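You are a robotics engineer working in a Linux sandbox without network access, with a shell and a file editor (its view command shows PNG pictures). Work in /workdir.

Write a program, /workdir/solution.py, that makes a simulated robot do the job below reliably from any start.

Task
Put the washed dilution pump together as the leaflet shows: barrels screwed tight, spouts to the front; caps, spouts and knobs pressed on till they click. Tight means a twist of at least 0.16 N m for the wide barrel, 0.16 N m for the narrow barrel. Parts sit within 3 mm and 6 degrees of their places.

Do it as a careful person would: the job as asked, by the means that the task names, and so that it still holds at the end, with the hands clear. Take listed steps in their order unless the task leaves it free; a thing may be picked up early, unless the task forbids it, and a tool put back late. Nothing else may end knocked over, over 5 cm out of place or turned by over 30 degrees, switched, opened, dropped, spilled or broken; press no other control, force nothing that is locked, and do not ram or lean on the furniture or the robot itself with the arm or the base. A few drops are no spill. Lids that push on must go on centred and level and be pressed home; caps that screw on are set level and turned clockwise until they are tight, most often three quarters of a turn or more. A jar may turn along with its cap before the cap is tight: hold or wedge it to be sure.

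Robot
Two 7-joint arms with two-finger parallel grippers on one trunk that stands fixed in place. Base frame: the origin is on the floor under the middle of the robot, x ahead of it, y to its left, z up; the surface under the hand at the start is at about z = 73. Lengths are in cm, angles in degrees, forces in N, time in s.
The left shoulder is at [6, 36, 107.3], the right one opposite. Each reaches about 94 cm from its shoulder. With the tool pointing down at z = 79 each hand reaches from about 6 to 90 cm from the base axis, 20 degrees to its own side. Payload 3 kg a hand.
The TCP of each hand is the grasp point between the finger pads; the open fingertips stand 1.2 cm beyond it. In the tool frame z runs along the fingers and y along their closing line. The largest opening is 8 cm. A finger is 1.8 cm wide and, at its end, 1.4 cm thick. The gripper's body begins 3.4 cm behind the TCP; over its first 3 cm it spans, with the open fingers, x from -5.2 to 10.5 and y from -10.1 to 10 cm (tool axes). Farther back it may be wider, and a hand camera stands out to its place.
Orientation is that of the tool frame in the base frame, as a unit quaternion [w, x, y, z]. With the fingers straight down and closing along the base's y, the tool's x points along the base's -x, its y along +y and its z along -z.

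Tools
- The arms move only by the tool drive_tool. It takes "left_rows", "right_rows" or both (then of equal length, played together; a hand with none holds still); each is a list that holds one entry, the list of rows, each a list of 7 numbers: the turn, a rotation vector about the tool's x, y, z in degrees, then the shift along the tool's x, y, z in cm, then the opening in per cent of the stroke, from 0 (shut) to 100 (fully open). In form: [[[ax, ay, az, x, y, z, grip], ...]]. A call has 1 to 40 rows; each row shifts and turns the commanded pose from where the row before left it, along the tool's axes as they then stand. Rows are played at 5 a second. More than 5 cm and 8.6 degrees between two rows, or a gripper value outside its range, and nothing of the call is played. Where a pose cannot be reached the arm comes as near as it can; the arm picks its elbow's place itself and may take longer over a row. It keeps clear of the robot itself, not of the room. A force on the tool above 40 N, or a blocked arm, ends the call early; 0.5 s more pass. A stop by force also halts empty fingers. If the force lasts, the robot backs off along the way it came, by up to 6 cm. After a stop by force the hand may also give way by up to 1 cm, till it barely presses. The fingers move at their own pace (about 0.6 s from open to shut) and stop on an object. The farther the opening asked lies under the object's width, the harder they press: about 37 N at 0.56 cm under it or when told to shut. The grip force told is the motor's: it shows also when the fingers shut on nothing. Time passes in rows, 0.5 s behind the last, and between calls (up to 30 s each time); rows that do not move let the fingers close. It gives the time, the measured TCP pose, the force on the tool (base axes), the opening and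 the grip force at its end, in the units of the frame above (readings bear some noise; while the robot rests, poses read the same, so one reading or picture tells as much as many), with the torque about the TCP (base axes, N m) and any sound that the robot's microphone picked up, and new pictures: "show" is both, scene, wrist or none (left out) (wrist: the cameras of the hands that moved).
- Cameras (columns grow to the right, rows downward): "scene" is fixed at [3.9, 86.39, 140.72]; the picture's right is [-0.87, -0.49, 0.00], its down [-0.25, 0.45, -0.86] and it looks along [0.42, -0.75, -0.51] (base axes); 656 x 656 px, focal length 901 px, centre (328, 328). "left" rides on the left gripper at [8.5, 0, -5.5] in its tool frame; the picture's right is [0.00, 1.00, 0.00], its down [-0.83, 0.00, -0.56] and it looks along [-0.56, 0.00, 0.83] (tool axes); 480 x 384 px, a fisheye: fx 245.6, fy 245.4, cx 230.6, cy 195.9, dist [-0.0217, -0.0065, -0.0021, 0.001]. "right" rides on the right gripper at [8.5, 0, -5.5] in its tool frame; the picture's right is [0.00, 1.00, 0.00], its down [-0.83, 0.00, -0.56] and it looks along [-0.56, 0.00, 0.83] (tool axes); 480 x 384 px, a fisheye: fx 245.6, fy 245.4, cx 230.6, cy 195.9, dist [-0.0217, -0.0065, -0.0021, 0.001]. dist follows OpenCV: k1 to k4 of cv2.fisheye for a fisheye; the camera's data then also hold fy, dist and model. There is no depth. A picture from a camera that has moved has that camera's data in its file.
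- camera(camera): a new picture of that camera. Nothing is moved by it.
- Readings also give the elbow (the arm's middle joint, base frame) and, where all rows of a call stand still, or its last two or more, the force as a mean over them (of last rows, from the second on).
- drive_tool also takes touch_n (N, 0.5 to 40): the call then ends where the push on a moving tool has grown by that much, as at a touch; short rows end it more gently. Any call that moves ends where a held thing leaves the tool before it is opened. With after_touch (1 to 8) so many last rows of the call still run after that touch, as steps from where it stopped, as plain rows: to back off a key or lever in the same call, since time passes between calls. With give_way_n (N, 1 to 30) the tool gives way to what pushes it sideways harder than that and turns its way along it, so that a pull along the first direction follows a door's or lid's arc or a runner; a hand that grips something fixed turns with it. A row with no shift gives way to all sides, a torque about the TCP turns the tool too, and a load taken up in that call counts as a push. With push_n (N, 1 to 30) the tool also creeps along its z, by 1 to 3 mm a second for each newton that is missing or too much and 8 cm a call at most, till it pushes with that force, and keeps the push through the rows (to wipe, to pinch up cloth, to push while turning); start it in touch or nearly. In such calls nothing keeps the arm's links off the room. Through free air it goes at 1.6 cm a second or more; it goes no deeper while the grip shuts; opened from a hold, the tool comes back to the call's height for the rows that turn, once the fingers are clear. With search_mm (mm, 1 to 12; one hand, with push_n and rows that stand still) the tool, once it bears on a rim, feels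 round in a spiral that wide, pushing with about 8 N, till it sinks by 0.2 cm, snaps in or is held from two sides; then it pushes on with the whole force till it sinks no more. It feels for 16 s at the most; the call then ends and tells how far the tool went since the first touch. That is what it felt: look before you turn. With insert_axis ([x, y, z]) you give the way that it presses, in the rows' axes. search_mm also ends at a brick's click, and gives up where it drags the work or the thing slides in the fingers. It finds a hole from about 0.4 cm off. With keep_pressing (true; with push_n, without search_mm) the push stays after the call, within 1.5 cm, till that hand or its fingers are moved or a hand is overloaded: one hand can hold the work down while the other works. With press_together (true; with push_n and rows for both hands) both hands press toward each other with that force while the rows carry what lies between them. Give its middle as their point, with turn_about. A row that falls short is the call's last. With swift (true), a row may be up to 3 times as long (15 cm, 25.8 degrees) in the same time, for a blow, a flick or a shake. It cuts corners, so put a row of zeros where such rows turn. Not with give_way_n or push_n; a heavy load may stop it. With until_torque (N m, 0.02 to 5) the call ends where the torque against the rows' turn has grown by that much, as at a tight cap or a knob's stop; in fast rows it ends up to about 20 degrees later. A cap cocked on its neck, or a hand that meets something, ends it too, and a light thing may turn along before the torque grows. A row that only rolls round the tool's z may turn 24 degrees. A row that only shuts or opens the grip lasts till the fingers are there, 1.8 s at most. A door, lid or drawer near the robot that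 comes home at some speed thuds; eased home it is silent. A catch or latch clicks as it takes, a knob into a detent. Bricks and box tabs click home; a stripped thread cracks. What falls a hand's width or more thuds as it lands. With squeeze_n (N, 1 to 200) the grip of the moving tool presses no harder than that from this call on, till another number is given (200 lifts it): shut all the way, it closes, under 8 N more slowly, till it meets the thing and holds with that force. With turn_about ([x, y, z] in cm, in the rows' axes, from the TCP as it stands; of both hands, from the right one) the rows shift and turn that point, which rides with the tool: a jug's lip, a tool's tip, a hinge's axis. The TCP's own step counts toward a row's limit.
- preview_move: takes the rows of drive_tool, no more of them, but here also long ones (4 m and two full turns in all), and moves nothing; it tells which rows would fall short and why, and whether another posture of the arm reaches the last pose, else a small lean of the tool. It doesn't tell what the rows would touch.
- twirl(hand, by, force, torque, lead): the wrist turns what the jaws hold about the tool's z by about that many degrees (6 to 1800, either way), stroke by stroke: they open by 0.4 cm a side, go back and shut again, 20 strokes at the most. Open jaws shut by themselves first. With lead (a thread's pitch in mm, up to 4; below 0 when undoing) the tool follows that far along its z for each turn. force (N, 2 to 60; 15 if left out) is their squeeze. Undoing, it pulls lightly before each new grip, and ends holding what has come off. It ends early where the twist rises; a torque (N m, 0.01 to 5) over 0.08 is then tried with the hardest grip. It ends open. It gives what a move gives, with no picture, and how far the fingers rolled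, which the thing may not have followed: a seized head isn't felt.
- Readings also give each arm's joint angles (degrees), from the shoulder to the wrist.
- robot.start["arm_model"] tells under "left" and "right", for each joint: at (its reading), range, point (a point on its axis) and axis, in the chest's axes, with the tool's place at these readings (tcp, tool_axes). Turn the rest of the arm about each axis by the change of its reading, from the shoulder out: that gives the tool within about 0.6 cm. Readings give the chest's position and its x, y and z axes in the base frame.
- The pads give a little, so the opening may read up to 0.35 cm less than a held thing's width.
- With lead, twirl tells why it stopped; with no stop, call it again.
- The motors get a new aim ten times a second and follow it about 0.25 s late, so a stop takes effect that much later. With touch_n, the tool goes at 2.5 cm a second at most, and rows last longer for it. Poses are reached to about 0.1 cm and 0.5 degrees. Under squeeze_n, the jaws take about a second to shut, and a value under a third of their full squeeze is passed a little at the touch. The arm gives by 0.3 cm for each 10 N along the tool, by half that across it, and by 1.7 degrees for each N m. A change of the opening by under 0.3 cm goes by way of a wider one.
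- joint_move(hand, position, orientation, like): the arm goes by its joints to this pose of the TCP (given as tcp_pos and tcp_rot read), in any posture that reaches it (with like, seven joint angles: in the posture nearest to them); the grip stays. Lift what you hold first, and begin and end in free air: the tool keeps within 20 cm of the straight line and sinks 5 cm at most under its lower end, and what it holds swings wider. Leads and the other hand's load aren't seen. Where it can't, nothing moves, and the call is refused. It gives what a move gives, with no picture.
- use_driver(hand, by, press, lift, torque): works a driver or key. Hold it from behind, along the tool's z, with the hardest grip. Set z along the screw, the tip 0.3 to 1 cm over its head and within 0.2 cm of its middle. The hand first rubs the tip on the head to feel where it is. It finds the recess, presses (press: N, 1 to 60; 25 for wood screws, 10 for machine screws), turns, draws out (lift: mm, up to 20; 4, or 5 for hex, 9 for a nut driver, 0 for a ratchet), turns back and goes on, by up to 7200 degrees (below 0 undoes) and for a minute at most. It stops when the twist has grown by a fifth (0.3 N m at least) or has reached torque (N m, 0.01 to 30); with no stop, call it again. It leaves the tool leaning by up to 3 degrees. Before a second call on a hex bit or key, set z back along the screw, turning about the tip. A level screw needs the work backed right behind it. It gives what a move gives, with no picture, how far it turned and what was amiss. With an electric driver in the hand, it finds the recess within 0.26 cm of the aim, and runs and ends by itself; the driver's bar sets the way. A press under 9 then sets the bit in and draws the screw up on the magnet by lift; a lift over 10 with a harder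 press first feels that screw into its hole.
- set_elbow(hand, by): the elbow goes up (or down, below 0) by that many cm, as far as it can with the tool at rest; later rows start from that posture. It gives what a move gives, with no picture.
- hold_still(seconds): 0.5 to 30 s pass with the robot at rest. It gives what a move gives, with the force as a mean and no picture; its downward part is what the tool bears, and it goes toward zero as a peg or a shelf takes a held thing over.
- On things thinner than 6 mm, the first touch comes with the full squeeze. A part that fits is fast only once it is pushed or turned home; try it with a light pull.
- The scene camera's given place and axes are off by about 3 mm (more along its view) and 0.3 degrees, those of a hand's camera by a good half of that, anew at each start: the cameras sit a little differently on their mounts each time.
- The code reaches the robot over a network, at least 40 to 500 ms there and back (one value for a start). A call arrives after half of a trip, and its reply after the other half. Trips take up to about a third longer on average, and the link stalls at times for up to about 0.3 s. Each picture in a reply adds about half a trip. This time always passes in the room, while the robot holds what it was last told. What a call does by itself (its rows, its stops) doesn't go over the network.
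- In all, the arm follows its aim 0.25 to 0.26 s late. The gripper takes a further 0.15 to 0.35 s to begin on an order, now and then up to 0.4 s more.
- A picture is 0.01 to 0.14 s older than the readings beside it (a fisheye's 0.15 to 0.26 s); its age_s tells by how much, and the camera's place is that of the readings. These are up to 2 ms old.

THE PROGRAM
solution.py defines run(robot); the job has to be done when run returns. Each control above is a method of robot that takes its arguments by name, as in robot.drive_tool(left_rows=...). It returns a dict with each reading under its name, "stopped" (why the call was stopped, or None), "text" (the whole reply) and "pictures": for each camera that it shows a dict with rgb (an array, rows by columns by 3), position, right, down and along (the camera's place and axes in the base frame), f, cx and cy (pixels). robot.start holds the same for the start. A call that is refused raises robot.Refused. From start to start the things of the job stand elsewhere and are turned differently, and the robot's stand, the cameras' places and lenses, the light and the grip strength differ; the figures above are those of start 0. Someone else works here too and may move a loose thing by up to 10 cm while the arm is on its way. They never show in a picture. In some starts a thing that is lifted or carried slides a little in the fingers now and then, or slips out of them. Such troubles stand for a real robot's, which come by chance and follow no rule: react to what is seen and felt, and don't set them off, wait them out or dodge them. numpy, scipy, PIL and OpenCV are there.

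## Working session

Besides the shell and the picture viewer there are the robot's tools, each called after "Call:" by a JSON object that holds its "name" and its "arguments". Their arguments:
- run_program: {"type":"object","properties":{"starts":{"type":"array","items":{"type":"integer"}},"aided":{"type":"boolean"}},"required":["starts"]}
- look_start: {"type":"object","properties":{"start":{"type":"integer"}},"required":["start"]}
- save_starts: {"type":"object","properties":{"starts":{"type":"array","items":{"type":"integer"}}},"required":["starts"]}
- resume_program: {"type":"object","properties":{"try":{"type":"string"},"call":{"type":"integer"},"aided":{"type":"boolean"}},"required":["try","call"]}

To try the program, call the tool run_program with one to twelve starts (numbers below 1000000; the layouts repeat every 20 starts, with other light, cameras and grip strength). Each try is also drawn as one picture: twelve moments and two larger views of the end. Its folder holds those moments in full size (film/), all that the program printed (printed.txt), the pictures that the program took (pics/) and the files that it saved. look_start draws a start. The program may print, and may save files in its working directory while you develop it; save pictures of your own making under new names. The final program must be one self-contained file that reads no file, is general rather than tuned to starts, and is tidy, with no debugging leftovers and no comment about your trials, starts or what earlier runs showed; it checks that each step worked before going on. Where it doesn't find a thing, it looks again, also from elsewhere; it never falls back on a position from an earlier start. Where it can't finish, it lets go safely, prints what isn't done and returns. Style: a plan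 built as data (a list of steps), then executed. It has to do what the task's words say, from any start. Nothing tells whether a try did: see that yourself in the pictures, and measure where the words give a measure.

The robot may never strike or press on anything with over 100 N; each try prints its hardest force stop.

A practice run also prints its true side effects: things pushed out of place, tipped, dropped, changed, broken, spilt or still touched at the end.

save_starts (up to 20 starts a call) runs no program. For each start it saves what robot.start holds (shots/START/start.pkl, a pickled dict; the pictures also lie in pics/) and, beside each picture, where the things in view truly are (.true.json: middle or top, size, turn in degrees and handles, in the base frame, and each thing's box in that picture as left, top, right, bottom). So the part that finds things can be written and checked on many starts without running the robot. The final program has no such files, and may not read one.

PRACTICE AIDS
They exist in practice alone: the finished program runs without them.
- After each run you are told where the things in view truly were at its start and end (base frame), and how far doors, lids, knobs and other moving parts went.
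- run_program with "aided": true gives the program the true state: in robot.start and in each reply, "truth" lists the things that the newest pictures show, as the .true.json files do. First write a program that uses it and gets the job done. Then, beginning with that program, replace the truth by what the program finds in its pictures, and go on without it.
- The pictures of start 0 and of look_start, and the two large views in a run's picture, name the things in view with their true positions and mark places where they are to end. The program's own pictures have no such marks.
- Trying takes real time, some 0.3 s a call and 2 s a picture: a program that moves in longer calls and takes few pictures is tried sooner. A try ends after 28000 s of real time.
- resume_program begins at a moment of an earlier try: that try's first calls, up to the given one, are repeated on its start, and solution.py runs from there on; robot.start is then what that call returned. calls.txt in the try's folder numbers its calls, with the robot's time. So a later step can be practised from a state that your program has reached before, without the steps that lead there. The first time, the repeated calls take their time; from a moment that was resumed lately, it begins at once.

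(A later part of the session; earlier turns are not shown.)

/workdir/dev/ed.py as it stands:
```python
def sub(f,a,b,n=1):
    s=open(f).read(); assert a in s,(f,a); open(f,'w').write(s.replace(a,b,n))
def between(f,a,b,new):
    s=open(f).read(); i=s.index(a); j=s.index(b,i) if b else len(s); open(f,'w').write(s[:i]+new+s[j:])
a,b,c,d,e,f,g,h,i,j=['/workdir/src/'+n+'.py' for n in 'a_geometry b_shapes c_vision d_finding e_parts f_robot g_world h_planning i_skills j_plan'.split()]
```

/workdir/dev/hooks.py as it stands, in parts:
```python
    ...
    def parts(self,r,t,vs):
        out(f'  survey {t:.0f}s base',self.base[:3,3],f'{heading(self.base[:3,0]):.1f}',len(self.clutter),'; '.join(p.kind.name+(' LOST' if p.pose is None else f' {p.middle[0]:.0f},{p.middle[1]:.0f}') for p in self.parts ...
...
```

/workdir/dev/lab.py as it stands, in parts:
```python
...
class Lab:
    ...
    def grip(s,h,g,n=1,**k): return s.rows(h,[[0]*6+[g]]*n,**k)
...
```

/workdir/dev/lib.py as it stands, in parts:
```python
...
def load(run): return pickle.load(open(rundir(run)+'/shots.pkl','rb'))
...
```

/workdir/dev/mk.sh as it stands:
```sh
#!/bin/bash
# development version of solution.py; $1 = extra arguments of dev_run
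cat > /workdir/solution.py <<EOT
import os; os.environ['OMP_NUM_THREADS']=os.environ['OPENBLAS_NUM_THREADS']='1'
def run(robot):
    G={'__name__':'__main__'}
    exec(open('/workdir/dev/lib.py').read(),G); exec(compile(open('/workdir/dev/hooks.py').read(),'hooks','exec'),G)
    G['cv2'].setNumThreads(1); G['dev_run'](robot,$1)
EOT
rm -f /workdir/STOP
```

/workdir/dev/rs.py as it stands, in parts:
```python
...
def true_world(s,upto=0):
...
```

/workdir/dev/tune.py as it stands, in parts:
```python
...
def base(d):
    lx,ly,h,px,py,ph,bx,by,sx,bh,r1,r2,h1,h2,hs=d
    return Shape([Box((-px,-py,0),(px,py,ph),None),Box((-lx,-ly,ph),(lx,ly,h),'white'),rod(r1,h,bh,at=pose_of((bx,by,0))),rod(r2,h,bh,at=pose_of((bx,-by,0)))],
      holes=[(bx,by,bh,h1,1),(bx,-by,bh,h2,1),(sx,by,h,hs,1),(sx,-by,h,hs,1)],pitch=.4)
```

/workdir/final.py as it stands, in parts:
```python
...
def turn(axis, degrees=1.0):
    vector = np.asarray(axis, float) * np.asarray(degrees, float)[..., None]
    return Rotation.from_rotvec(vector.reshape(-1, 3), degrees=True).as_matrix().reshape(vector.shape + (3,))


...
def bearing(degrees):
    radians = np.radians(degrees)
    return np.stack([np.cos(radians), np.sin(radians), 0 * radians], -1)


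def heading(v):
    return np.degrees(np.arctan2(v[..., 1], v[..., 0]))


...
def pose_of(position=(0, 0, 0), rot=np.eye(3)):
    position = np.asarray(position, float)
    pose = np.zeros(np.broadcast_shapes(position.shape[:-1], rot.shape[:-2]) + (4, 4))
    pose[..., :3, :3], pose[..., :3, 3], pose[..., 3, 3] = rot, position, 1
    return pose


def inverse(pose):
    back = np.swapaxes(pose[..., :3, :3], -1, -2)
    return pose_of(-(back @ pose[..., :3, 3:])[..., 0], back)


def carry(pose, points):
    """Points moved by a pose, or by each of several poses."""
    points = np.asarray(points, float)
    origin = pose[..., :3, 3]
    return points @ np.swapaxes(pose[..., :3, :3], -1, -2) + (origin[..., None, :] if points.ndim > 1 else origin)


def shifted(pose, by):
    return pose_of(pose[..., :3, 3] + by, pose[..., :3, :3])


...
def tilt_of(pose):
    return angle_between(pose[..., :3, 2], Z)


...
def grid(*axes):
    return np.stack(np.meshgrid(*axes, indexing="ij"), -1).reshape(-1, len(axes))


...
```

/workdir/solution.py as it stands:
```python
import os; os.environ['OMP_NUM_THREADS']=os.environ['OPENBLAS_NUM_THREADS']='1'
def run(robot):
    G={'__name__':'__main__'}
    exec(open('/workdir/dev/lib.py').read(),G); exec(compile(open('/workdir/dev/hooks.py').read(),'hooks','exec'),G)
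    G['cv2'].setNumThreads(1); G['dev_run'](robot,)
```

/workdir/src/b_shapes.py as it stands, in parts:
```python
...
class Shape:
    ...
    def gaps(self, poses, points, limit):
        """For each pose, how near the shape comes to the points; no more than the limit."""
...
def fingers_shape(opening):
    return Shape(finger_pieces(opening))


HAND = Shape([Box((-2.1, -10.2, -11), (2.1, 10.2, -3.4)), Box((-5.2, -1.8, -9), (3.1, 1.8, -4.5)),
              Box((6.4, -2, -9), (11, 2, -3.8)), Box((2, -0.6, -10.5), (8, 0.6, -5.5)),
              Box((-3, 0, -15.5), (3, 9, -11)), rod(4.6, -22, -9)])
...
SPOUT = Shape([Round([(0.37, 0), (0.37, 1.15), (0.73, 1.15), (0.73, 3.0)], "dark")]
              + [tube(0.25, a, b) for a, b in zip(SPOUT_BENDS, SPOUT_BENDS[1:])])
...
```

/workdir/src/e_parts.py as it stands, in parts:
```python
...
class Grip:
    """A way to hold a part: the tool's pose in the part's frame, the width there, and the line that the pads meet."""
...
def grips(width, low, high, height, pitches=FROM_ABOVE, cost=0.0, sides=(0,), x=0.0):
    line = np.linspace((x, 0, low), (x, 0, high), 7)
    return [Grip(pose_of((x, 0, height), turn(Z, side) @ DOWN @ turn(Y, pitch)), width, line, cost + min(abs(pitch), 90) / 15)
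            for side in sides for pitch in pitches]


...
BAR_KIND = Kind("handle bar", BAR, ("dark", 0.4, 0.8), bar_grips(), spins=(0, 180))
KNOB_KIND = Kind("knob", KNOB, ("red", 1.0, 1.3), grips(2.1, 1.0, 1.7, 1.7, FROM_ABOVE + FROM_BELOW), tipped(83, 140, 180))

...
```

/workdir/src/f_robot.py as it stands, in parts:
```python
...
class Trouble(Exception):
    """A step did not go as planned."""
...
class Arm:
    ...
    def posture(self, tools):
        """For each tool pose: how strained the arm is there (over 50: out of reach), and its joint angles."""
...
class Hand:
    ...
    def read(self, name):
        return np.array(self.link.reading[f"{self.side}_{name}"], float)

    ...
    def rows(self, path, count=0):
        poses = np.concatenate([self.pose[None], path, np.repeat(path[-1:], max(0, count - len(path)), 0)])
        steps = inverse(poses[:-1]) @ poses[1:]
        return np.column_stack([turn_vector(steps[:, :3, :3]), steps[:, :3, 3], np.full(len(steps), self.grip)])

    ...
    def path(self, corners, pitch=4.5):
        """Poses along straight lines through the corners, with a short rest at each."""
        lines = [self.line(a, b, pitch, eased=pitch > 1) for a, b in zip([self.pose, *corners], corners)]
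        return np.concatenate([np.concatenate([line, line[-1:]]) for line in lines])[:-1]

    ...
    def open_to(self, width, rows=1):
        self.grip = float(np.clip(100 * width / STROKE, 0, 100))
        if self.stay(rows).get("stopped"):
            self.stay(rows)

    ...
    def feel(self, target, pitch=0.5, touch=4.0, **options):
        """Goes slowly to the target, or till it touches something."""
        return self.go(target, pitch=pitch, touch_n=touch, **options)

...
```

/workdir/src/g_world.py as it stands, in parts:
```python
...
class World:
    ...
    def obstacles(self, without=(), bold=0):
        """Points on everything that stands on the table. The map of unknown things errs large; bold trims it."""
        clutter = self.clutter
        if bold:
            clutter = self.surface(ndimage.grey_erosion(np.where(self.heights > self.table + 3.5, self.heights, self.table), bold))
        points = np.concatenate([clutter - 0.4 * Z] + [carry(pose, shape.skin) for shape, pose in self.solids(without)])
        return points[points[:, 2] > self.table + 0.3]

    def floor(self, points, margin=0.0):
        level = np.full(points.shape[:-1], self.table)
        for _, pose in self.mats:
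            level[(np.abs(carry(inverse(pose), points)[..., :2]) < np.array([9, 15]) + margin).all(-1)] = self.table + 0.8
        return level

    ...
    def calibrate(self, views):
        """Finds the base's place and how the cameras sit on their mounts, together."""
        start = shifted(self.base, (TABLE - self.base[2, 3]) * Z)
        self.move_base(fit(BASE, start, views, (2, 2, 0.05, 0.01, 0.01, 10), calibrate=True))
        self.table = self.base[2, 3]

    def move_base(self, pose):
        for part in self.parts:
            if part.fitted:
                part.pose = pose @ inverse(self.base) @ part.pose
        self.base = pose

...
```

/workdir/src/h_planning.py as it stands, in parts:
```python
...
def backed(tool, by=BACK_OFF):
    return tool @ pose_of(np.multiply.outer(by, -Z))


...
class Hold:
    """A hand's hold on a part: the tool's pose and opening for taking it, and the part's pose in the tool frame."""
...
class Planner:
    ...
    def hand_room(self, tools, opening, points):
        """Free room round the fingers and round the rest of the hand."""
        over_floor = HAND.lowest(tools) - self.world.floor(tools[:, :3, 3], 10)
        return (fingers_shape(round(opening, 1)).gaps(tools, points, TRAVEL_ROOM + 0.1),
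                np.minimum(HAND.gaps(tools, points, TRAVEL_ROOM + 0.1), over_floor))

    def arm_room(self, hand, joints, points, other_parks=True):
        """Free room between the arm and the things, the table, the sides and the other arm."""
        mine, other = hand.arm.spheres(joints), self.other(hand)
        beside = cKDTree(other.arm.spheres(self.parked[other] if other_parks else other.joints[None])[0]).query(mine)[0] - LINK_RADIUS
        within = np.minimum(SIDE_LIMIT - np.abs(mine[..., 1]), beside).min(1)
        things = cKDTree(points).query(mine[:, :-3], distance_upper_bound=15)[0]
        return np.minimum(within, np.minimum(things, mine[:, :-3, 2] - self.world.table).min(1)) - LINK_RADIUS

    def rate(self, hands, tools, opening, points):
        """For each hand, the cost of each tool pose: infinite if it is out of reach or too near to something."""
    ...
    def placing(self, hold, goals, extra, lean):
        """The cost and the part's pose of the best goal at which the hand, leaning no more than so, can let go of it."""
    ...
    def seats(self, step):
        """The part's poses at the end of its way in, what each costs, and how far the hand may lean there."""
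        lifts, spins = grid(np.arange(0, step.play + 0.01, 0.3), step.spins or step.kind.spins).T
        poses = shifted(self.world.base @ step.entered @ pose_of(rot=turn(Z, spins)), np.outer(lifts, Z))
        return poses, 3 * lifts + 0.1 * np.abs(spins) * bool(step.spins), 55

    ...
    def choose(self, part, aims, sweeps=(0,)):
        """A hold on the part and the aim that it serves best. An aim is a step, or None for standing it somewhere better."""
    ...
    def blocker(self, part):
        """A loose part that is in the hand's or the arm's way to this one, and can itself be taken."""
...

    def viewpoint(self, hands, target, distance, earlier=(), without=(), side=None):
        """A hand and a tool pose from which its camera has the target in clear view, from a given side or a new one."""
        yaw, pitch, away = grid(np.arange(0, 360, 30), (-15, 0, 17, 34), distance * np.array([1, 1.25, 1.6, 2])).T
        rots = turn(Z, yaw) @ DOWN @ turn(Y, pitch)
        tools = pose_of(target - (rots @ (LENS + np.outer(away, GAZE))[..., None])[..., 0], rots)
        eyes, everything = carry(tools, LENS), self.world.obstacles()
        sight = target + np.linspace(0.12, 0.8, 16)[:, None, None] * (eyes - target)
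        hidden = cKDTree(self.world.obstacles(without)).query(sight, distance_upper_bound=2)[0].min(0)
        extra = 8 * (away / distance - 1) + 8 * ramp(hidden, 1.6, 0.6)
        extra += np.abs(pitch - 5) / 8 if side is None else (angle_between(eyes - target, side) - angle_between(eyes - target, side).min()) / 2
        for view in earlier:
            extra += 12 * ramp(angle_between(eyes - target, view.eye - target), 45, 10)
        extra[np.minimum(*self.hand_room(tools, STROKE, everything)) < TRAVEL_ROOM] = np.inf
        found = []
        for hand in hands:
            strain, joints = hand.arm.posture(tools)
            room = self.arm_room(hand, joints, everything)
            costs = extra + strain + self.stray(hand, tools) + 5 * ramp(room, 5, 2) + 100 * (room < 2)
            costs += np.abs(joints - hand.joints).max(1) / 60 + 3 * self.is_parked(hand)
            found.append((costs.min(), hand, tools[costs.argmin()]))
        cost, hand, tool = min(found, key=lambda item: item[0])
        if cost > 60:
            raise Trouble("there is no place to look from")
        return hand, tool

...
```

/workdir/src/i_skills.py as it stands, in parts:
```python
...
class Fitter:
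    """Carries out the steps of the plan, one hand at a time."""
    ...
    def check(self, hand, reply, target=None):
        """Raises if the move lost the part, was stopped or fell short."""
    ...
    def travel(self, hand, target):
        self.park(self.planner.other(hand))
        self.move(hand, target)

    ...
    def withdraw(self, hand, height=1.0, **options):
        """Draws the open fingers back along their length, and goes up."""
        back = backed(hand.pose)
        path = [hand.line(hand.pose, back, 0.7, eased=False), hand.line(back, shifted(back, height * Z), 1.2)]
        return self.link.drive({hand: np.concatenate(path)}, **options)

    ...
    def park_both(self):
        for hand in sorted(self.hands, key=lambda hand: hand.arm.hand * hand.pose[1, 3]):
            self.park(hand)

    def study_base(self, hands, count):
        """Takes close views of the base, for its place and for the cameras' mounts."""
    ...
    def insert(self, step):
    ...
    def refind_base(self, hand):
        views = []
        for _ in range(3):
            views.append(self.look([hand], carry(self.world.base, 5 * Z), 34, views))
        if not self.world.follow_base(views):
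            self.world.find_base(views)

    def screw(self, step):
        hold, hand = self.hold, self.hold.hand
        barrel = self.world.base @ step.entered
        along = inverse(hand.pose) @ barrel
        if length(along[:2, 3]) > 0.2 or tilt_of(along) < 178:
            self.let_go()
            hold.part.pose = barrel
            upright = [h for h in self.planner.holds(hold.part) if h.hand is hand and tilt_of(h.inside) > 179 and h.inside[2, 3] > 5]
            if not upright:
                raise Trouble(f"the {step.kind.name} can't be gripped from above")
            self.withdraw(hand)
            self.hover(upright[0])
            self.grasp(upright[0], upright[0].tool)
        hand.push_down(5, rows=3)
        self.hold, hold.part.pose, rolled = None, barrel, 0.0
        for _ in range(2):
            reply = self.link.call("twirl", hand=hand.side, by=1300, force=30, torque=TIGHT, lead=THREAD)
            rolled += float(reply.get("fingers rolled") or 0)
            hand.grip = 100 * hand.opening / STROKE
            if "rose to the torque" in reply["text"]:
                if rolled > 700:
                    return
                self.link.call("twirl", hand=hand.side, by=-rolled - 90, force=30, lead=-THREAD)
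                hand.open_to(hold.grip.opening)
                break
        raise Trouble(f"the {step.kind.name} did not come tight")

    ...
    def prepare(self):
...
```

View /workdir/runs/024_start18/pics/000_scene.png

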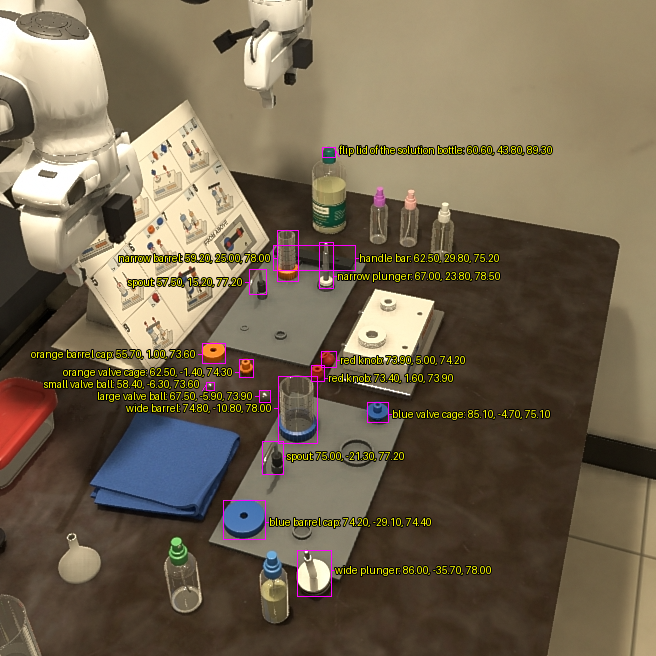

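```bash
cd /workdir; grep -v "pairing\|in hand\|recognise" runs/023_start238/log.txt | cut -c1-210 | sed -n 1,90p; ls runs/023_start238 | head; python - <<'EOF'
import json
for t in json.load(open('/workdir/shots/18/pics/000_scene.true.json')):
    print(t if not isinstance(t,dict) else {k:t[k] for k in t if k in('name','centre','size','turn','yaw','tilt','middle')})
EOF
```

```text
[7 t23]   calibrate [82.08 11.98 73.02] 179.97 [ 0.1   0.05  0.18  0.03  0.08 -0.15] [-0.06 -0.04  0.04  0.05 -0.03 -0.18]
[7 t23]   survey 32s base [82.08 11.98 73.02] 180.0 7723 large ball 68,-6; small ball 58,-6; blue cage 85,-5; orange cage 63,-1; wide barrel 75,-11; narrow barrel 59,25; wide plunger 86,-35; narrow plunger 67,2
[22 t98]   calibrate [82.09 11.99 73.01] 179.98 [ 0.06 -0.01  0.2  -0.04  0.13 -0.19] [-0.08 -0.05 -0.02  0.07  0.02 -0.19]
[27 t107]   take left cost 0.6 tilt 0 yaw -41 pitch 0 w 1.8 [67.48 -5.94 74.36]
[37 t129]   sink True [0.02 0.09 0.03] tilt 0 
[41 t138]   seated True [(18, 'left')] 0.86 at [80.38  7.49 76.91] err [-0.02 -0.01  0.01] tilt 0/44
[41 t138] large ball: in place
[47 t150]   take left cost 3.9 tilt 15 yaw 54 pitch 15 w 1.2 [58.39 -6.36 74.48]
[60 t176]   sink True [-0.03  0.07  0.06] tilt 15 
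[64 t184]   seated True [(25, 'left')] 0.66 at [80.39 16.49 77.21] err [-0.01 -0.01  0.01] tilt 0/11
[64 t184] small ball: in place
[68 t194]   take right cost 10.8 tilt 30 yaw 171 pitch 30 w 1.2 [85.04 -4.71 76.92]
[82 t234]   sink True [-0.09 -0.07 -0.22] tilt 30 
[84 t239]   seated True [(30, 'right')] 0.83 at [80.38  7.49 79.36] err [-0.02 -0.01 -0.04] tilt 0/0
[84 t239] blue cage: in place
[88 t246]   take left cost 2.0 tilt 0 yaw 45 pitch 0 w 1.2 [62.51 -1.42 76.06]
[99 t279]   sink True [ 0.01 -0.05 -0.01] tilt 0 
[101 t283]   seated True [(35, 'left')] 0.70 at [80.4  16.49 79.36] err [ 0.    0.09 -0.04] tilt 0/0
[101 t283] orange cage: in place
[105 t291]   take left cost 2.9 tilt 15 yaw -175 pitch 15 w 4.84 [ 74.75 -10.84  81.31]
[116 t331]   sink True [-0.14 -0.03 -0.  ] tilt 15 
[127 t444]   base 0.54->0.65 True [-0.13 -0.07  0.  ] [(41, 'left')]
[127 t444]   seated True [(41, 'left')] 0.64 at [80.2   7.44 82.26] err [-0.   -0.06 -0.04] tilt 0/0
[127 t444] wide barrel: in place
[131 t453]   take left cost 0.0 tilt 0 yaw -25 pitch 0 w 2.9 [59.16 25.05 81.36]
[144 t488]   sink True [0.1  0.03 0.06] tilt 0 
[148 t583]   seated True [(46, 'left')] 0.70 at [80.3  16.44 82.26] err [ 0.   -0.06 -0.04] tilt 0/0
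[148 t583] narrow barrel: in place
[153 t598]   take right cost 8.1 tilt 30 yaw 101 pitch 45 w 0.9 [ 85.95 -36.45  80.56]
[167 t648]   sink True [ 0.   -0.13 -0.56] tilt 45 
[169 t654]   seated True [(51, 'right')] 0.40 at [80.2   7.44 85.39] err [-0.   -0.06 -0.01] tilt 0/0
[169 t654] wide plunger: in place
[174 t667]   take left cost 0.0 tilt 0 yaw -56 pitch 0 w 0.9 [66.99 23.75 81.2 ]
[187 t715]   sink True [ 0.13 -0.04 -0.08] tilt 0 
[189 t720]   seated True [(56, 'left')] 0.16 at [80.32 16.44 85.39] err [-0.08 -0.06 -0.01] tilt 0/0
[189 t720] narrow plunger: in place
[194 t732]   take right cost 6.9 tilt 31 yaw -81 pitch 30 w 5.4 [ 74.17 -29.11  75.42]
[212 t785]   sink True [0.08 0.08 0.06] tilt 30 
[215 t792]   seated True [(61, 'right')] 0.63 at [80.2   7.44 86.36] err [-0.   -0.06 -0.04] tilt 0/0
[215 t792] blue cap: in place
[219 t800]   take left cost 6.1 tilt 14 yaw -110 pitch 15 w 3.6 [55.71  0.95 75.13]
[233 t839]   sink True [-0.01  0.03  0.17] tilt 15 
[236 t846]   seated True [(66, 'left')] 0.68 at [80.3  16.44 86.36] err [ 0.   -0.06 -0.04] tilt 0/0
[236 t846] orange cap: in place
[243 t878]   holds 3.8s 56
[243 t878]   choose 10s stand
[243 t878]   take right cost 0.2 tilt 4 yaw 77 pitch 0 w 0.5 [ 74.94 -19.85  79.79]
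[254 t915]   left it
[258 t921]   choose 1s stand
[258 t921]   take right cost 10.6 tilt 17 yaw -83 pitch 75 w 1.46 [65.07 -7.12 74.55]
[268 t955]   left it
[272 t962]   holds 6.1s 93
[272 t962]   choose 9s stand
[272 t962]   take right cost 8.3 tilt 0 yaw 196 pitch 94 w 5.011974481140655 [59.8  -5.93 74.28]
[278 t992]   the fingers did not get the spout
[285 t1023]   holds 3.2s 61
[285 t1023]   choose 10s stand
[285 t1023]   take left cost 8.9 tilt 24 yaw -68 pitch 20 w 0.5 [57.49 14.8  80.12]
[296 t1060]   left it
[300 t1068]   choose 7s none
[300 t1068]   there is no room to take the spout
[307 t1118]   choose 7s none
[307 t1118]   there is no room to take the spout
[311 t1143]   choose 5s none
[311 t1143]   there is no room to take the spout
[315 t1165]   choose 5s none
[315 t1165]   there is no room to take the spout
[319 t1179]   choose 6s none
[319 t1179]   there is no room to take the spout
[323 t1195]   choose 6s none
[323 t1195]   there is no room to take the spout
[327 t1215]   choose 6s none
[327 t1215]   there is no room to take the spout
[331 t1230]   choose 5s none
[331 t1230]   there is no room to take the spout
[332 t1242] not done: spout, spout, handle bar, knob, knob
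[333 t1242] cpu 281 MB 407
calls.txt
film
film.png
log.txt
pics
printed.txt
shots.pkl
solution.py
spy.txt
states.pkl
time_s
things
```

```bash
cd /workdir; export OMP_NUM_THREADS=1; grep -n "^HAND\|^def fingers_shape\|^def whole_hand\|^def gripper_shape" -A9 src/b_shapes.py | head -60; grep -n "^SPOUT\|^BASE\|^KNOB" -A4 src/b_shapes.py; cat > /tmp/t3.py <<'EOF'
import sys; sys.path.insert(0,'/workdir')
from dev.rs import *
F,W,P=true_world(18,10)
pts=W.obstacles([W.parts[10],W.parts[11]])
for k in (10,11):
    step=PLAN[k]; goal=W.base@step.entered; rows=[]
    G=[('bend',sd,p,0,g) for sd in (0,180) for p in range(-60,61,10) for g in grips(0.5,4.2,6.0,5.9,(p,),sides=(sd,),x=.3)]
    G+=[('nut',sd,p,0,g) for sd in range(0,360,15) for p in range(-90,91,15) for g in grips(1.46,1.15,3,2.7,(p,),sides=(sd,))]
    G+=[('stem',sd,p,0,g) for sd in range(0,360,15) for p in range(-90,91,15) for g in grips(.5,3.1,4.4,4.0,(p,),sides=(sd,))]
    G+=[('level',sd,p,r,Grip(pose_of((2.1,0,6.3),turn(X,r)@turn(Z,sd)@DOWN@turn(Y,p)),.5,None,0)) for sd in (0,180) for r in range(-90,91,15) for p in range(-60,61,15)]
    for nm,sd,p,r,g in G:
        T=(goal@g.tool)[None]; f,b=P.hand_room(T,g.opening,pts); own=carry(goal,SPOUT.skin)
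        o=min(fingers_shape(round(g.width,1)).gaps(T,own,1)[0]+.15,HAND.gaps(T,own,1)[0]-.25)
        if f[0]>.12 and b[0]>.375 and o>0:
            for h in F.hands:
                s,j=h.arm.posture(T)
                if s[0]<50: rows.append((round(s[0],1),nm,sd,p,r,h.side,f'lean {180-tilt_of(T[0]):.0f} f{f[0]:.1f} b{b[0]:.1f} arm{P.arm_room(h,j,pts)[0]:.1f}',np.round(j[0])))
    print('step',k,len(rows))
    for nm in ('bend','nut','stem','level'):
        for r in sorted([r for r in rows if r[1]==nm],key=lambda r:r[0])[:7]: print(' ',*r)
EOF
python /tmp/t3.py
```

```text
213:def gripper_shape(opening):
214-    """What the hand hides from its own camera, in the tool frame."""
215-    return Shape([Box((-2.1, -10.2, -10.0), (2.1, 10.2, -3.3))] + finger_pieces(opening, 0.2))
216-
217-
218-@functools.lru_cache(maxsize=None)
219:def fingers_shape(opening):
220-    return Shape(finger_pieces(opening))
221-
222-
223:HAND = Shape([Box((-2.1, -10.2, -11), (2.1, 10.2, -3.4)), Box((-5.2, -1.8, -9), (3.1, 1.8, -4.5)),
224-              Box((6.4, -2, -9), (11, 2, -3.8)), Box((2, -0.6, -10.5), (8, 0.6, -5.5)),
225-              Box((-3, 0, -15.5), (3, 9, -11)), rod(4.6, -22, -9)])
226-
227-
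228-@functools.lru_cache(maxsize=None)
229:def whole_hand(opening):
230-    return Shape(HAND.pieces + finger_pieces(opening))
231-
232-
233-def cage_shape(skirt, flange, paint):
234-    profile = [(skirt - 0.12, 0), (skirt, 0.15), (skirt, 1.2), (flange, 1.2), (flange, 1.5), (0.6, 1.5), (0.6, 2.7)]
235-    return Shape([Round(profile, paint)], holes=[(0, 0, 2.7, 0.3, 1)], pitch=0.15)
236-
237-
238-def cap_shape(radius, paint):
251:KNOB = Shape([Round([(0.8, 0), (0.8, 0.5), (1.05, 0.85), (1.05, 1.62), (0.87, 1.88)], "red")],
252-             holes=[(0, 0, 0, 0.32, -1)], pitch=0.15)
253:SPOUT_BENDS = [(0, 0, 3.0), (0, 0, 5.3), (0.3, 0, 6.0), (1, 0, 6.3), (3.25, 0, 6.3), (3.95, 0, 6.0), (4.25, 0, 5.3), (4.25, 0, 4.1)]
254:SPOUT = Shape([Round([(0.37, 0), (0.37, 1.15), (0.73, 1.15), (0.73, 3.0)], "dark")]
255-              + [tube(0.25, a, b) for a, b in zip(SPOUT_BENDS, SPOUT_BENDS[1:])])
256-BAR = Shape([Box((-7.5, -1.2, 0), (7.5, 1.2, 0.8))], pitch=0.4,
257-            holes=[(x, 0, z, 0.38, facing) for x in (-4.5, 4.5) for z, facing in ((0, -1), (0.8, 1))])
258-LEAFLET = Shape([Box((0, -21, 0), (0.2, 21, 29.7), "white", pose_of(0.5 * Z, turn(Y, 30)))], pitch=1.0)
--
260:BASE = Shape([Box((-6.5, -10.9, 0), (6.5, 10.9, 1.4)), Box((-5.1, -8.5, 1.4), (5.1, 8.5, 5), "white"),
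261-              rod(2.2, 5, 6.2, at=pose_of((1.7, 4.5, 0))), rod(1.3, 5, 6.2, at=pose_of((1.7, -4.5, 0)))],
262-             holes=[(1.7, 4.5, 6.2, 0.96, 1), (1.7, -4.5, 6.2, 0.66, 1), (-3.7, 4.5, 5, 0.45, 1), (-3.7, -4.5, 5, 0.45, 1)],
263-             pitch=0.4)
264-
step 10 0
step 11 1
  3.7 level 180 15 -60 left lean 61 f2.4 b0.4 arm0.6 [  -9.   75.   29.   52.   44.   47. -205.]
```

```bash
cd /workdir; export OMP_NUM_THREADS=1; cat > /tmp/t4.py <<'EOF'
import sys; sys.path.insert(0,'/workdir')
from dev.rs import *
F,W,P=true_world(18,10)
B=W.base
for p in W.parts[13:]: p.pose=None
print(F.hands[0].arm.low,F.hands[0].arm.high)
for dx,dy,yaw in [(0,0,0),(-3,0,0),(-4.5,0,0),(-8,0,0),(-12,0,0),(0,0,25),(0,0,-25),(-3,0,25),(-3,0,-25),(0,0,45),(0,0,-45),(0,0,60),(0,0,-60),(0,0,90),(0,0,-90)]:
    W.move_base(shifted(B@pose_of(rot=turn(Z,yaw)),(dx,dy,0))); out=[]
    for k in (10,11):
        best=(np.inf,)
        for hand in F.hands:
            for g in SPOUT_KIND.grips:
                h=Hold(hand,W.parts[k],g,None,g.opening,inverse(g.tool),g.cost)
                c,goal=P.placing(h,*P.seats(PLAN[k]))
                if c+g.cost<best[0]: best=(round(c+g.cost,1),hand.side,g.width,round(180-tilt_of(g.tool)),np.round(g.tool[:3,3],1))
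        out.append(best)
    print(dx,dy,yaw,out,flush=True)
EOF
time python /tmp/t4.py
```

```text
[-164.  -99. -164.    6. -164.  -33. -209.] [164.  99. 164. 174. 164. 179. 119.]
0 0 0 [(inf,), (inf,)]
-3 0 0 [(inf,), (np.float64(12.3), 'left', 0.5, 35, array([2.1, 0. , 6.3]))]
-4.5 0 0 [(np.float64(16.0), 'left', 0.5, 35, array([2.1, 0. , 6.3])), (np.float64(11.3), 'left', 0.5, 20, array([2.1, 0. , 6.3]))]
-8 0 0 [(np.float64(8.1), 'left', 0.5, 8, array([0.3, 0. , 5.9])), (np.float64(4.7), 'left', 0.5, 15, array([0.3, 0. , 5.9]))]
-12 0 0 [(np.float64(3.9), 'left', 0.5, 15, array([0.3, 0. , 5.9])), (np.float64(1.9), 'left', 0.5, 22, array([0.3, 0. , 5.9]))]
0 0 25 [(inf,), (np.float64(11.2), 'left', 0.5, 50, array([2.1, 0. , 6.3]))]
0 0 -25 [(np.float64(20.2), 'right', 0.5, 50, array([2.1, 0. , 6.3])), (inf,)]
-3 0 25 [(np.float64(15.2), 'left', 0.5, 35, array([2.1, 0. , 6.3])), (np.float64(5.9), 'left', 0.5, 8, array([0.3, 0. , 5.9]))]
-3 0 -25 [(np.float64(14.2), 'right', 0.5, 50, array([2.1, 0. , 6.3])), (inf,)]
0 0 45 [(np.float64(15.2), 'left', 0.5, 35, array([2.1, 0. , 6.3])), (np.float64(6.0), 'left', 0.5, 8, array([0.3, 0. , 5.9]))]
0 0 -45 [(np.float64(9.4), 'right', 0.5, 53, array([2.1, 0. , 6.3])), (inf,)]
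0 0 60 [(np.float64(8.4), 'left', 0.5, 40, array([2.1, 0. , 6.3])), (np.float64(2.0), 'left', 0.5, 22, array([0.3, 0. , 5.9]))]
0 0 -60 [(np.float64(8.3), 'right', 0.5, 40, array([2.1, 0. , 6.3])), (inf,)]
0 0 90 [(np.float64(7.3), 'left', 0.5, 28, array([2.1, 0. , 6.3])), (np.float64(1.8), 'left', 0.5, 22, array([0.3, 0. , 5.9]))]
0 0 -90 [(np.float64(3.5), 'right', 0.5, 30, array([0.3, 0. , 5.9])), (np.float64(13.3), 'left', 0.5, 40, array([2.1, 0. , 6.3]))]
real	1m17.170s
user	1m17.001s
sys	0m0.140s
```

```bash
cd /workdir; export OMP_NUM_THREADS=1; cat > /tmp/t3.py <<'EOF'
import sys; sys.path.insert(0,'/workdir')
from dev.rs import *
F,W,P=true_world(18,10); B=W.base
for p in W.parts[13:]: p.pose=None
for d in ((0,0,0),(-3.5,3,0)):
  W.move_base(shifted(B,d)); pts=W.obstacles([W.parts[10],W.parts[11]])
  for k in (10,11):
    step=PLAN[k]; goal=W.base@step.entered; rows=[]; own=carry(goal,SPOUT.skin)
    A=grid((0.8,1.5,2.1,2.7,3.3),np.arange(-70,71,7),(0,180),np.arange(-42,43,7))
    T=goal@pose_of(np.column_stack([A[:,0],0*A[:,0],0*A[:,0]+6.3]),turn(X,A[:,1])@turn(Z,A[:,2])@DOWN@turn(Y,A[:,3]))
    f,b=P.hand_room(T,1.8,pts); ok=(f>.12)&(b>.375); A,T,f,b=A[ok],T[ok],f[ok],b[ok]
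    for h in F.hands:
        s,j=h.arm.posture(T); ar=P.arm_room(h,j,pts)
        for n in np.flatnonzero((s<50)&(ar>0)): rows.append((round(s[n],1),A[n],h.side,f'lean {180-tilt_of(T[n]):.0f} f{f[n]:.1f} b{b[n]:.1f} arm{ar[n]:.1f}',np.round(j[n])))
    print(d,'step',k,len(rows))
    for x in (0.8,1.5,2.1,2.7,3.3):
        for r in sorted([r for r in rows if r[1][0]==x],key=lambda r:r[0]+abs(r[1][1])/15)[:2]: print(' ',*r)
EOF
python /tmp/t3.py
```

```text
(0, 0, 0) step 10 0
(0, 0, 0) step 11 18
  2.6 [  0.8 -56.  180.    7. ] left lean 56 f2.5 b0.4 arm0.7 [  -5.   75.   22.   46.   42.   58. -200.]
  3.7 [  1.5 -56.  180.    7. ] left lean 56 f2.5 b0.7 arm0.5 [  -4.   79.   21.   39.   41.   61. -197.]
  3.5 [  2.1 -42.  180.    7. ] left lean 42 f2.6 b0.4 arm0.5 [   1.   78.   14.   35.   32.   60. -189.]
  2.8 [  2.1 -56.  180.   14. ] left lean 57 f2.4 b0.4 arm1.3 [  -7.   74.   26.   52.   42.   48. -202.]
  1.7 [  2.7 -49.  180.   14. ] left lean 50 f2.6 b0.5 arm2.6 [  -4.   73.   22.   49.   37.   47. -197.]
  2.8 [  2.7 -56.  180.   14. ] left lean 57 f2.5 b0.8 arm1.4 [  -6.   76.   25.   47.   42.   49. -201.]
  1.1 [  3.3 -21.  180.   14. ] left lean 25 f2.6 b0.6 arm3.5 [   8.   72.    7.   44.   16.   48. -178.]
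  1.7 [  3.3 -14.  180.   14. ] left lean 20 f2.6 b0.6 arm2.8 [  10.   74.    4.   40.    9.   50. -173.]
(-3.5, 3, 0) step 10 7
  3.9 [  0.8  -7.  180.    0. ] left lean 7 f2.5 b0.4 arm1.9 [  16.   75.    2.   33.    5.   70. -165.]
  1.6 [  2.1 -35.  180.    0. ] left lean 35 f2.6 b0.4 arm2.9 [   8.   74.   10.   41.   28.   62. -183.]
  1.4 [  2.1 -42.  180.    0. ] left lean 42 f2.6 b0.6 arm2.8 [   5.   74.   13.   42.   33.   62. -187.]
  4.1 [  2.7 -42.  180.    0. ] left lean 42 f2.6 b0.9 arm0.0 [   6.   79.   13.   33.   32.   66. -185.]
  0.3 [  3.3 -28.  180.    7. ] left lean 29 f2.6 b0.4 arm4.0 [   9.   70.    9.   48.   22.   51. -179.]
  0.2 [  3.3 -35.  180.    7. ] left lean 36 f2.6 b0.5 arm3.3 [   7.   70.   12.   50.   29.   50. -185.]
(-3.5, 3, 0) step 11 84
  0.1 [  0.8   0.  180.    0. ] left lean 0 f2.6 b0.5 arm7.0 [  12.   64.   -0.   52.    0.   64. -168.]
  0.0 [  0.8  -7.  180.    0. ] left lean 7 f2.6 b0.5 arm7.0 [  10.   63.    2.   55.    6.   61. -172.]
  0.6 [  1.5   0.  180.    0. ] left lean 0 f2.6 b0.7 arm6.2 [  12.   67.   -0.   47.    0.   66. -168.]
  0.2 [  1.5  -7.  180.    0. ] left lean 7 f2.6 b0.6 arm7.3 [  10.   66.    2.   50.    6.   63. -172.]
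  0.3 [  2.1 -14.  180.    0. ] left lean 14 f2.6 b0.9 arm6.5 [   7.   67.    4.   48.   12.   63. -176.]
  0.8 [  2.1  -7.  180.    0. ] left lean 7 f2.6 b0.8 arm5.8 [  10.   68.    2.   45.    6.   65. -172.]
  0.0 [  2.7   0.  180.    7. ] left lean 7 f2.6 b0.6 arm6.5 [  12.   64.   -0.   55.   -1.   54. -167.]
  0.0 [  2.7  -7.  180.    7. ] left lean 10 f2.6 b0.6 arm6.6 [  10.   62.    2.   58.    5.   51. -172.]
  0.0 [  3.3   0.  180.   14. ] left lean 14 f2.6 b0.6 arm5.6 [  13.   60.   -1.   64.   -3.   42. -166.]
  0.1 [  3.3   0.  180.    7. ] left lean 7 f2.6 b1.2 arm6.4 [  12.   66.   -0.   51.   -1.   56. -167.]
```

```bash
cd /workdir; export OMP_NUM_THREADS=1; cat > /tmp/t4.py <<'EOF'
import sys; sys.path.insert(0,'/workdir')
from dev.rs import *
F,W,P=true_world(18,0)
for k in (13,14):
    h,a=P.choose(W.parts[k],[None]); print(W.parts[k].middle,h and (h.cost,h.hand.side,h.grip.width,tilt_of(h.tool)), h is None and P.blocker(W.parts[k]) and P.blocker(W.parts[k]).kind.name)
F,W,P=true_world(18,10)
B=W.base; print([m[1][:3,3] for m in W.mats],[heading(m[1][:3,0]) for m in W.mats])
for p in W.parts[10:]: p.pose=None
level=np.linspace((2.4,0,6.3),(3.2,0,6.3),3)
more=[Grip(pose_of((2.9,0,6.3),turn(X,roll)@turn(Z,side)@DOWN@turn(Y,pitch)),.5,level,7+abs(roll)/15) for side in (0,180) for roll in (0,20,-20,35,-35,50,-50) for pitch in (0,10,-10)]
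for a,yaw in itertools.product((100,120,135,150,165,180),(0,8,16,24)):
    d=4.6*bearing(a); base=shifted(B@pose_of(rot=turn(Z,yaw)),d); sk=carry(base,BASE.skin)
    if (W.floor(sk,.4)>W.table).any(): continue
    W.move_base(base); out=[]
    for k in (10,11):
      for G in (SPOUT_KIND.grips,more):
        best=(np.inf,)
        for hand in F.hands[:1]:
            for g in G:
                h=Hold(hand,W.parts[k],g,None,g.opening,inverse(g.tool),g.cost)
                c,goal=P.placing(h,*P.seats(PLAN[k]))
                if c+g.cost<best[0]: best=(float(round(c+g.cost,1)),round(180-tilt_of(g.tool)),float(g.tool[0,3]))
        out.append(best)
    print(a,yaw,out,flush=True)
EOF
time python /tmp/t4.py
```

```text
[73.4  1.6 73.9] None narrow plunger
[73.9  5.  74.2] None narrow plunger
[array([62.61, 17.98, 72.91]), array([ 80.12, -18.56,  72.93])] [np.float64(0.05603044164747794), np.float64(-0.03231308288535065)]
100 0 [(inf,), (inf,), (inf,), (14.3, 10, 2.9)]
100 8 [(inf,), (inf,), (12.5, 20, 2.1), (13.3, 10, 2.9)]
100 16 [(18.1, 35, 2.1), (inf,), (11.3, 20, 2.1), (9.9, 20, 2.9)]
120 0 [(inf,), (inf,), (13.2, 20, 2.1), (13.0, 10, 2.9)]
135 0 [(17.4, 35, 2.1), (inf,), (11.6, 20, 2.1), (11.6, 20, 2.9)]
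real	2m56.989s
user	2m55.881s
sys	0m1.020s
```

```bash
cd /workdir; ls runs/023_start238/things; head -c 1500 runs/023_start238/things/* 2>/dev/null | head -60; cat runs/023_start238/printed.txt | tail -5; python - <<'EOF'
import json
d=json.load(open('/workdir/shots/18/pics/000_scene.true.json'))
print(type(d), d.keys() if isinstance(d,dict) else len(d))
for k,v in d.items():
    print(k, [t['name'] for t in v] if isinstance(v,list) and v and isinstance(v[0],dict) else v)
EOF
```

```text
<class 'dict'> dict_keys(['time_s', 'things'])
time_s 0.0
things ['large valve ball', 'blue valve cage', 'wide plunger', 'small valve ball', 'orange valve cage', 'narrow plunger', 'handle bar', 'wide barrel', 'blue barrel cap', 'spout', 'red knob', 'narrow barrel', 'orange barrel cap', 'spout', 'red knob', 'flip lid of the solution bottle']ls: cannot access 'runs/023_start238/things': No such file or directory
```

```bash
cd /workdir; cat > /tmp/e4.py <<'EOF'
exec(open('/workdir/dev/ed.py').read())
sub(e,'''KNOB_KIND = ''','''BOSS = grips(4.4, 5.0, 6.2, 6.5)[0]
KNOB_KIND = ''')
sub(h,'''    def viewpoint(self''','''    def boss_hold(self, goal):
        """A hand and its tool's pose on the base's wide boss, from which it can slide the base to the goal."""
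        local = pose_of(BASE.pieces[2].at[:3, 3], turn(Z, ROUND)) @ BOSS.tool
        costs = self.rate(self.hands, self.world.base @ local, BOSS.opening, self.world.obstacles())
        costs = {hand: cost + hand.arm.posture(goal @ local)[0] for hand, cost in costs.items()}
        hand = min(self.hands, key=lambda hand: costs[hand].min())
        if costs[hand].min() > 50:
            raise Trouble("the base can't be gripped")
        return hand, self.world.base @ local[costs[hand].argmin()]

    def viewpoint(self''')
sub(i,'''    def screw(self, step):''','''    def slide_base(self, goal):
        hand, tool = self.planner.boss_hold(goal)
        hand.grip = 100 * BOSS.opening / STROKE
        self.travel(hand, backed(tool, 4))
        self.check(hand, hand.feel(tool), tool)
        hand.open_to(0)
        hand.feel(goal @ inverse(self.world.base) @ hand.pose, pitch=0.3, touch=25)
        hand.open_to(BOSS.opening, rows=2)
        self.withdraw(hand, 5)
        self.world.move_base(goal)
        self.refind_base(hand)
        self.world.calibrate(self.study_base([hand], 3))

    def screw(self, step):''')
EOF
python /tmp/e4.py; cat >> dev/hooks.py <<'EOF'
def sliding(spy):
    F=Fitter(spy,PLAN); F.prepare(); W=F.world
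    F.slide_base(shifted(W.base@pose_of(rot=turn(Z,0)),(1,5,0)))
    F.slide_base(shifted(W.base@pose_of(rot=turn(Z,35)),(1.5,5,0))); F.park_both()
EOF
dev/mk.sh "go=G['sliding']"; cat dev/sp.sh
```

```text
#!/bin/bash
# calls a..b of a run, short: dev/sp.sh 017_start5 a b
awk -v a=$2 -v b=$3 '$1=="##"{if(on)print;next} {on=($1>=a&&$1<=b); if(on)print}' /workdir/runs/$1/spy.txt | sed -E "s/\[[0-9]+\] //; s/, 'insert_axis': \[[^]]*\]//; s/'position.*'like': \[[^]]*\]//; s/drive_tool //; s/'(left|right)_rows'/n/; s/; the commanded pose.*(got|measured one)//; s/stopped in row ([0-9]+) \((left|right) hand\): the force on the tool changed by as much as was asked/TOUCH \1/; s/the (left|right) tool went since the first touch/went/; s/'//g; s/, /,/g; s/np.float64//g; s/  +/ /g" | cut -c1-${4:-190}
```

Call:
{"name": "run_program", "arguments": {"starts": [18], "aided": true}}

```text
start 18: the program ran to its end; ended at 149 s after 41 calls; force stops 0; side effects: none; picture: runs/025_start18/film.png
truly, at the start (base frame, cm): large valve ball middle [67.5, -5.9, 73.9], turned -137.0 degrees; blue valve cage middle [85.1, -4.7, 75.1], turned 95.0 degrees; wide plunger middle [86.0, -35.7, 78.0], turned 23.0 degrees; small valve ball middle [58.4, -6.3, 73.6], turned -105.0 degrees; orange valve cage middle [62.5, -1.4, 74.3], turned -177.0 degrees; narrow plunger middle [67.0, 23.8, 78.5], turned 0.0 degrees; handle bar middle [62.5, 29.8, 75.2], turned 0.0 degrees; wide barrel middle [74.8, -10.8, 78.0], turned 43.0 degrees; blue barrel cap middle [74.2, -29.1, 74.4], turned 103.0 degrees; spout middle [75.0, -21.3, 77.2], turned 0.0 degrees; red knob middle [73.4, 1.6, 73.9], turned 36.0 degrees; narrow barrel middle [59.2, 25.0, 78.0], turned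 102.0 degrees; orange barrel cap middle [55.7, 1.0, 73.6], turned 180.0 degrees; spout middle [57.5, 15.2, 77.2], turned 0.0 degrees; red knob middle [73.9, 5.0, 74.2], turned 136.0 degrees; flip lid of the solution bottle middle [60.6, 43.8, 89.3], turned to -0.0 degrees (shut 0.0, open 150.0)
truly, at the end (base frame, cm): large valve ball middle [67.5, -5.9, 73.9], turned -137.0 degrees; blue valve cage middle [85.1, -4.7, 75.1], turned 95.0 degrees; wide plunger middle [86.0, -35.7, 78.0], turned 23.0 degrees; small valve ball middle [58.4, -6.3, 73.6], turned -105.0 degrees; orange valve cage middle [62.5, -1.4, 74.3], turned -177.0 degrees; narrow plunger middle [67.0, 23.8, 78.5], turned 0.0 degrees; handle bar middle [62.5, 29.8, 75.2], turned 0.0 degrees; wide barrel middle [74.8, -10.8, 78.0], turned 43.0 degrees; blue barrel cap middle [74.2, -29.1, 74.4], turned 103.0 degrees; spout middle [75.0, -21.3, 77.2], turned 0.0 degrees; red knob middle [73.4, 1.6, 73.9], turned 36.0 degrees; narrow barrel middle [59.2, 25.0, 78.0], turned 102.0 degrees; orange barrel cap middle [55.7, 1.0, 73.6], turned 180.0 degrees; spout middle [57.5, 15.2, 77.2], turned 0.0 degrees; red knob middle [74.0, 5.1, 73.9], turned 143.0 degrees; pump base middle [81.9, 12.3, 76.1], turned 90.0 degrees
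truly, parts that move: flip lid of the solution bottle turns from 0 (shut) to 150 (open) degrees: -0 at the start, -0 to -0 on the way, -0 at the end; green spray button slides from 0 (shut) to 5 (open) mm: -0 at the start, -0 to -0 on the way, -0 at the end; white spray button slides from 0 (shut) to 5 (open) mm: -0 at the start, -0 to -0 on the way, -0 at the end
```

```bash
cd /workdir; cat runs/025_start18/log.txt | cut -c1-250 | tail; dev/sp.sh 025_start18 22 42 230
```

```text
  File "hooks", line 78, in dev_run
  File "hooks", line 185, in sliding
  File "/workdir/src/i_skills.py", line 313, in slide_base
    hand, tool = self.planner.boss_hold(goal)
                 ~~~~~~~~~~~~~~~~~~~~~~^^^^^^
  File "/workdir/src/h_planning.py", line 268, in boss_hold
    raise Trouble("the base can't be gripped")
Trouble: the base can't be gripped

[41 t148] cpu 40 MB 276
22 t103.5 {n: 1,show: wrist} l [81.84,11.81,90.32] F[0.9,0.6,0.0] T[0.01,0.01,-0.01] o8.02 g0.1 
## calibrate [82.19 12. 72.95] -179.99 [ 0.07 0.09 -0.2 -0.31 0.21 -0. ] [-0.17 -0.01 -0.16 -0.16 -0.1 -0.07]
23 t107.5 joint_move {} l [80.48,7.52,83.49] F[-0.2,-0.4,-0.5] T[0.0,0.01,-0.02] o8.02 g0.1 
24 t110.5 {n: 11,touch_n: 4.0} l [80.4,7.46,79.4] F[0.2,-0.3,1.0] T[-0.05,-0.01,-0.03] o5.71 g0.0 
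25 t112.5 {n: 1} l [80.4,7.48,79.41] F[0.0,-0.3,1.0] T[-0.01,0.07,0.0] o4.58 g24.1 
26 t114.9 {n: 19,touch_n: 25} l [80.38,7.86,79.41] F[-4.9,0.9,1.3] T[-0.06,0.04,-0.1] o4.58 g23.6 TOUCH 7
27 t116.3 {n: 2} l [80.59,7.83,79.44] F[-0.2,0.5,-0.7] T[0.01,0.0,-0.01] o5.69 g0.1 
28 t119.6 {n: 12} l [80.57,7.87,86.37] F[-1.0,-0.4,-0.9] T[0.01,0.0,0.02] o5.69 g0.1 
29 t122.0 joint_move {} l [86.63,16.88,102.59] F[0.0,-0.4,0.0] T[-0.01,-0.02,-0.02] o5.69 g0.1 
30 t123.8 {n: 1,show: wrist} l [86.61,17.0,102.71] F[1.4,-0.8,0.3] T[-0.01,-0.01,0.01] o5.69 g0.0 
31 t127.8 joint_move {} l [77.92,26.1,100.69] F[0.9,0.7,-0.3] T[0.02,0.02,0.0] o5.69 g0.0 
32 t128.9 {n: 1,show: wrist} l [77.93,26.08,100.67] F[0.2,0.4,0.3] T[0.03,-0.01,0.0] o5.69 g0.0 
33 t132.6 joint_move {} l [74.07,11.74,100.63] F[-0.2,0.7,-0.2] T[0.0,0.01,0.01] o5.69 g0.1 
34 t133.6 {n: 1,show: wrist} l [74.07,11.75,100.63] F[-0.4,-0.5,0.1] T[0.0,0.0,0.01] o5.69 g0.1 
## base -0.02->-0.02 False [0. 0. 0.] [(13,left),(14,left),(15,left)]
35 t136.9 joint_move {} l [79.4,10.73,89.88] F[-0.1,-0.5,0.0] T[-0.01,0.01,-0.03] o5.69 g0.0 
36 t138.0 {n: 1,show: wrist} l [79.39,10.72,89.89] F[0.4,-0.3,-0.4] T[0.0,-0.02,-0.03] o5.69 g0.1 
37 t141.6 joint_move {} l [80.61,15.15,89.84] F[-0.6,0.0,0.1] T[-0.01,0.01,0.0] o5.69 g0.0 
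38 t142.6 {n: 1,show: wrist} l [80.62,15.15,89.86] F[0.0,-0.5,0.4] T[0.01,0.01,-0.02] o5.69 g0.0 
39 t146.6 joint_move {} l [81.83,12.32,90.37] F[0.8,-0.3,0.0] T[-0.01,-0.01,0.01] o5.69 g0.1 
40 t147.6 {n: 1,show: wrist} l [81.83,12.34,90.35] F[-0.5,0.6,0.7] T[0.01,0.0,0.03] o5.69 g0.1 
## calibrate [82.2 12.35 72.98] 179.46 [ 0.12 0.18 -0.25 -0.13 0.13 0.01]
## Traceback (most recent call last):
41 t147.6 camera {camera: scene} taken
## cpu 40 MB 276
```

```bash
cd /workdir; grep -n "^26\|^25" runs/025_start18/spy.txt | cut -c1-600; cat > solution.py <<'EOF'
import numpy as np
def run(robot):
    def show(r): print(r['left_tcp_pos'],r['left_ft_force'],r['left_ft_torque'],r['left_opening'],r['stopped'])
    show(robot.hold_still(seconds=1))
    for k in range(5):
        show(robot.drive_tool(left_rows=[[[0,0,0,0,0,-.25,0]]+[[0]*7]*4]))
    print(robot.drive_tool(left_rows=[[[0]*7]],show='both')['text'])
EOF
```

```text
28:25 t112.5 [145] drive_tool {'left_rows': 1} l [80.4, 7.48, 79.41] F[0.0, -0.3, 1.0] T[-0.01, 0.07, 0.0] o4.58 g24.1 
29:26 t114.9 [149] drive_tool {'left_rows': 19, 'touch_n': 25} l [80.38, 7.86, 79.41] F[-4.9, 0.9, 1.3] T[-0.06, 0.04, -0.1] o4.58 g23.6 stopped in row 7 (left hand): the force on the tool changed by as much as was asked; the commanded pose now lies on the row's line, as far along as the tool got
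```

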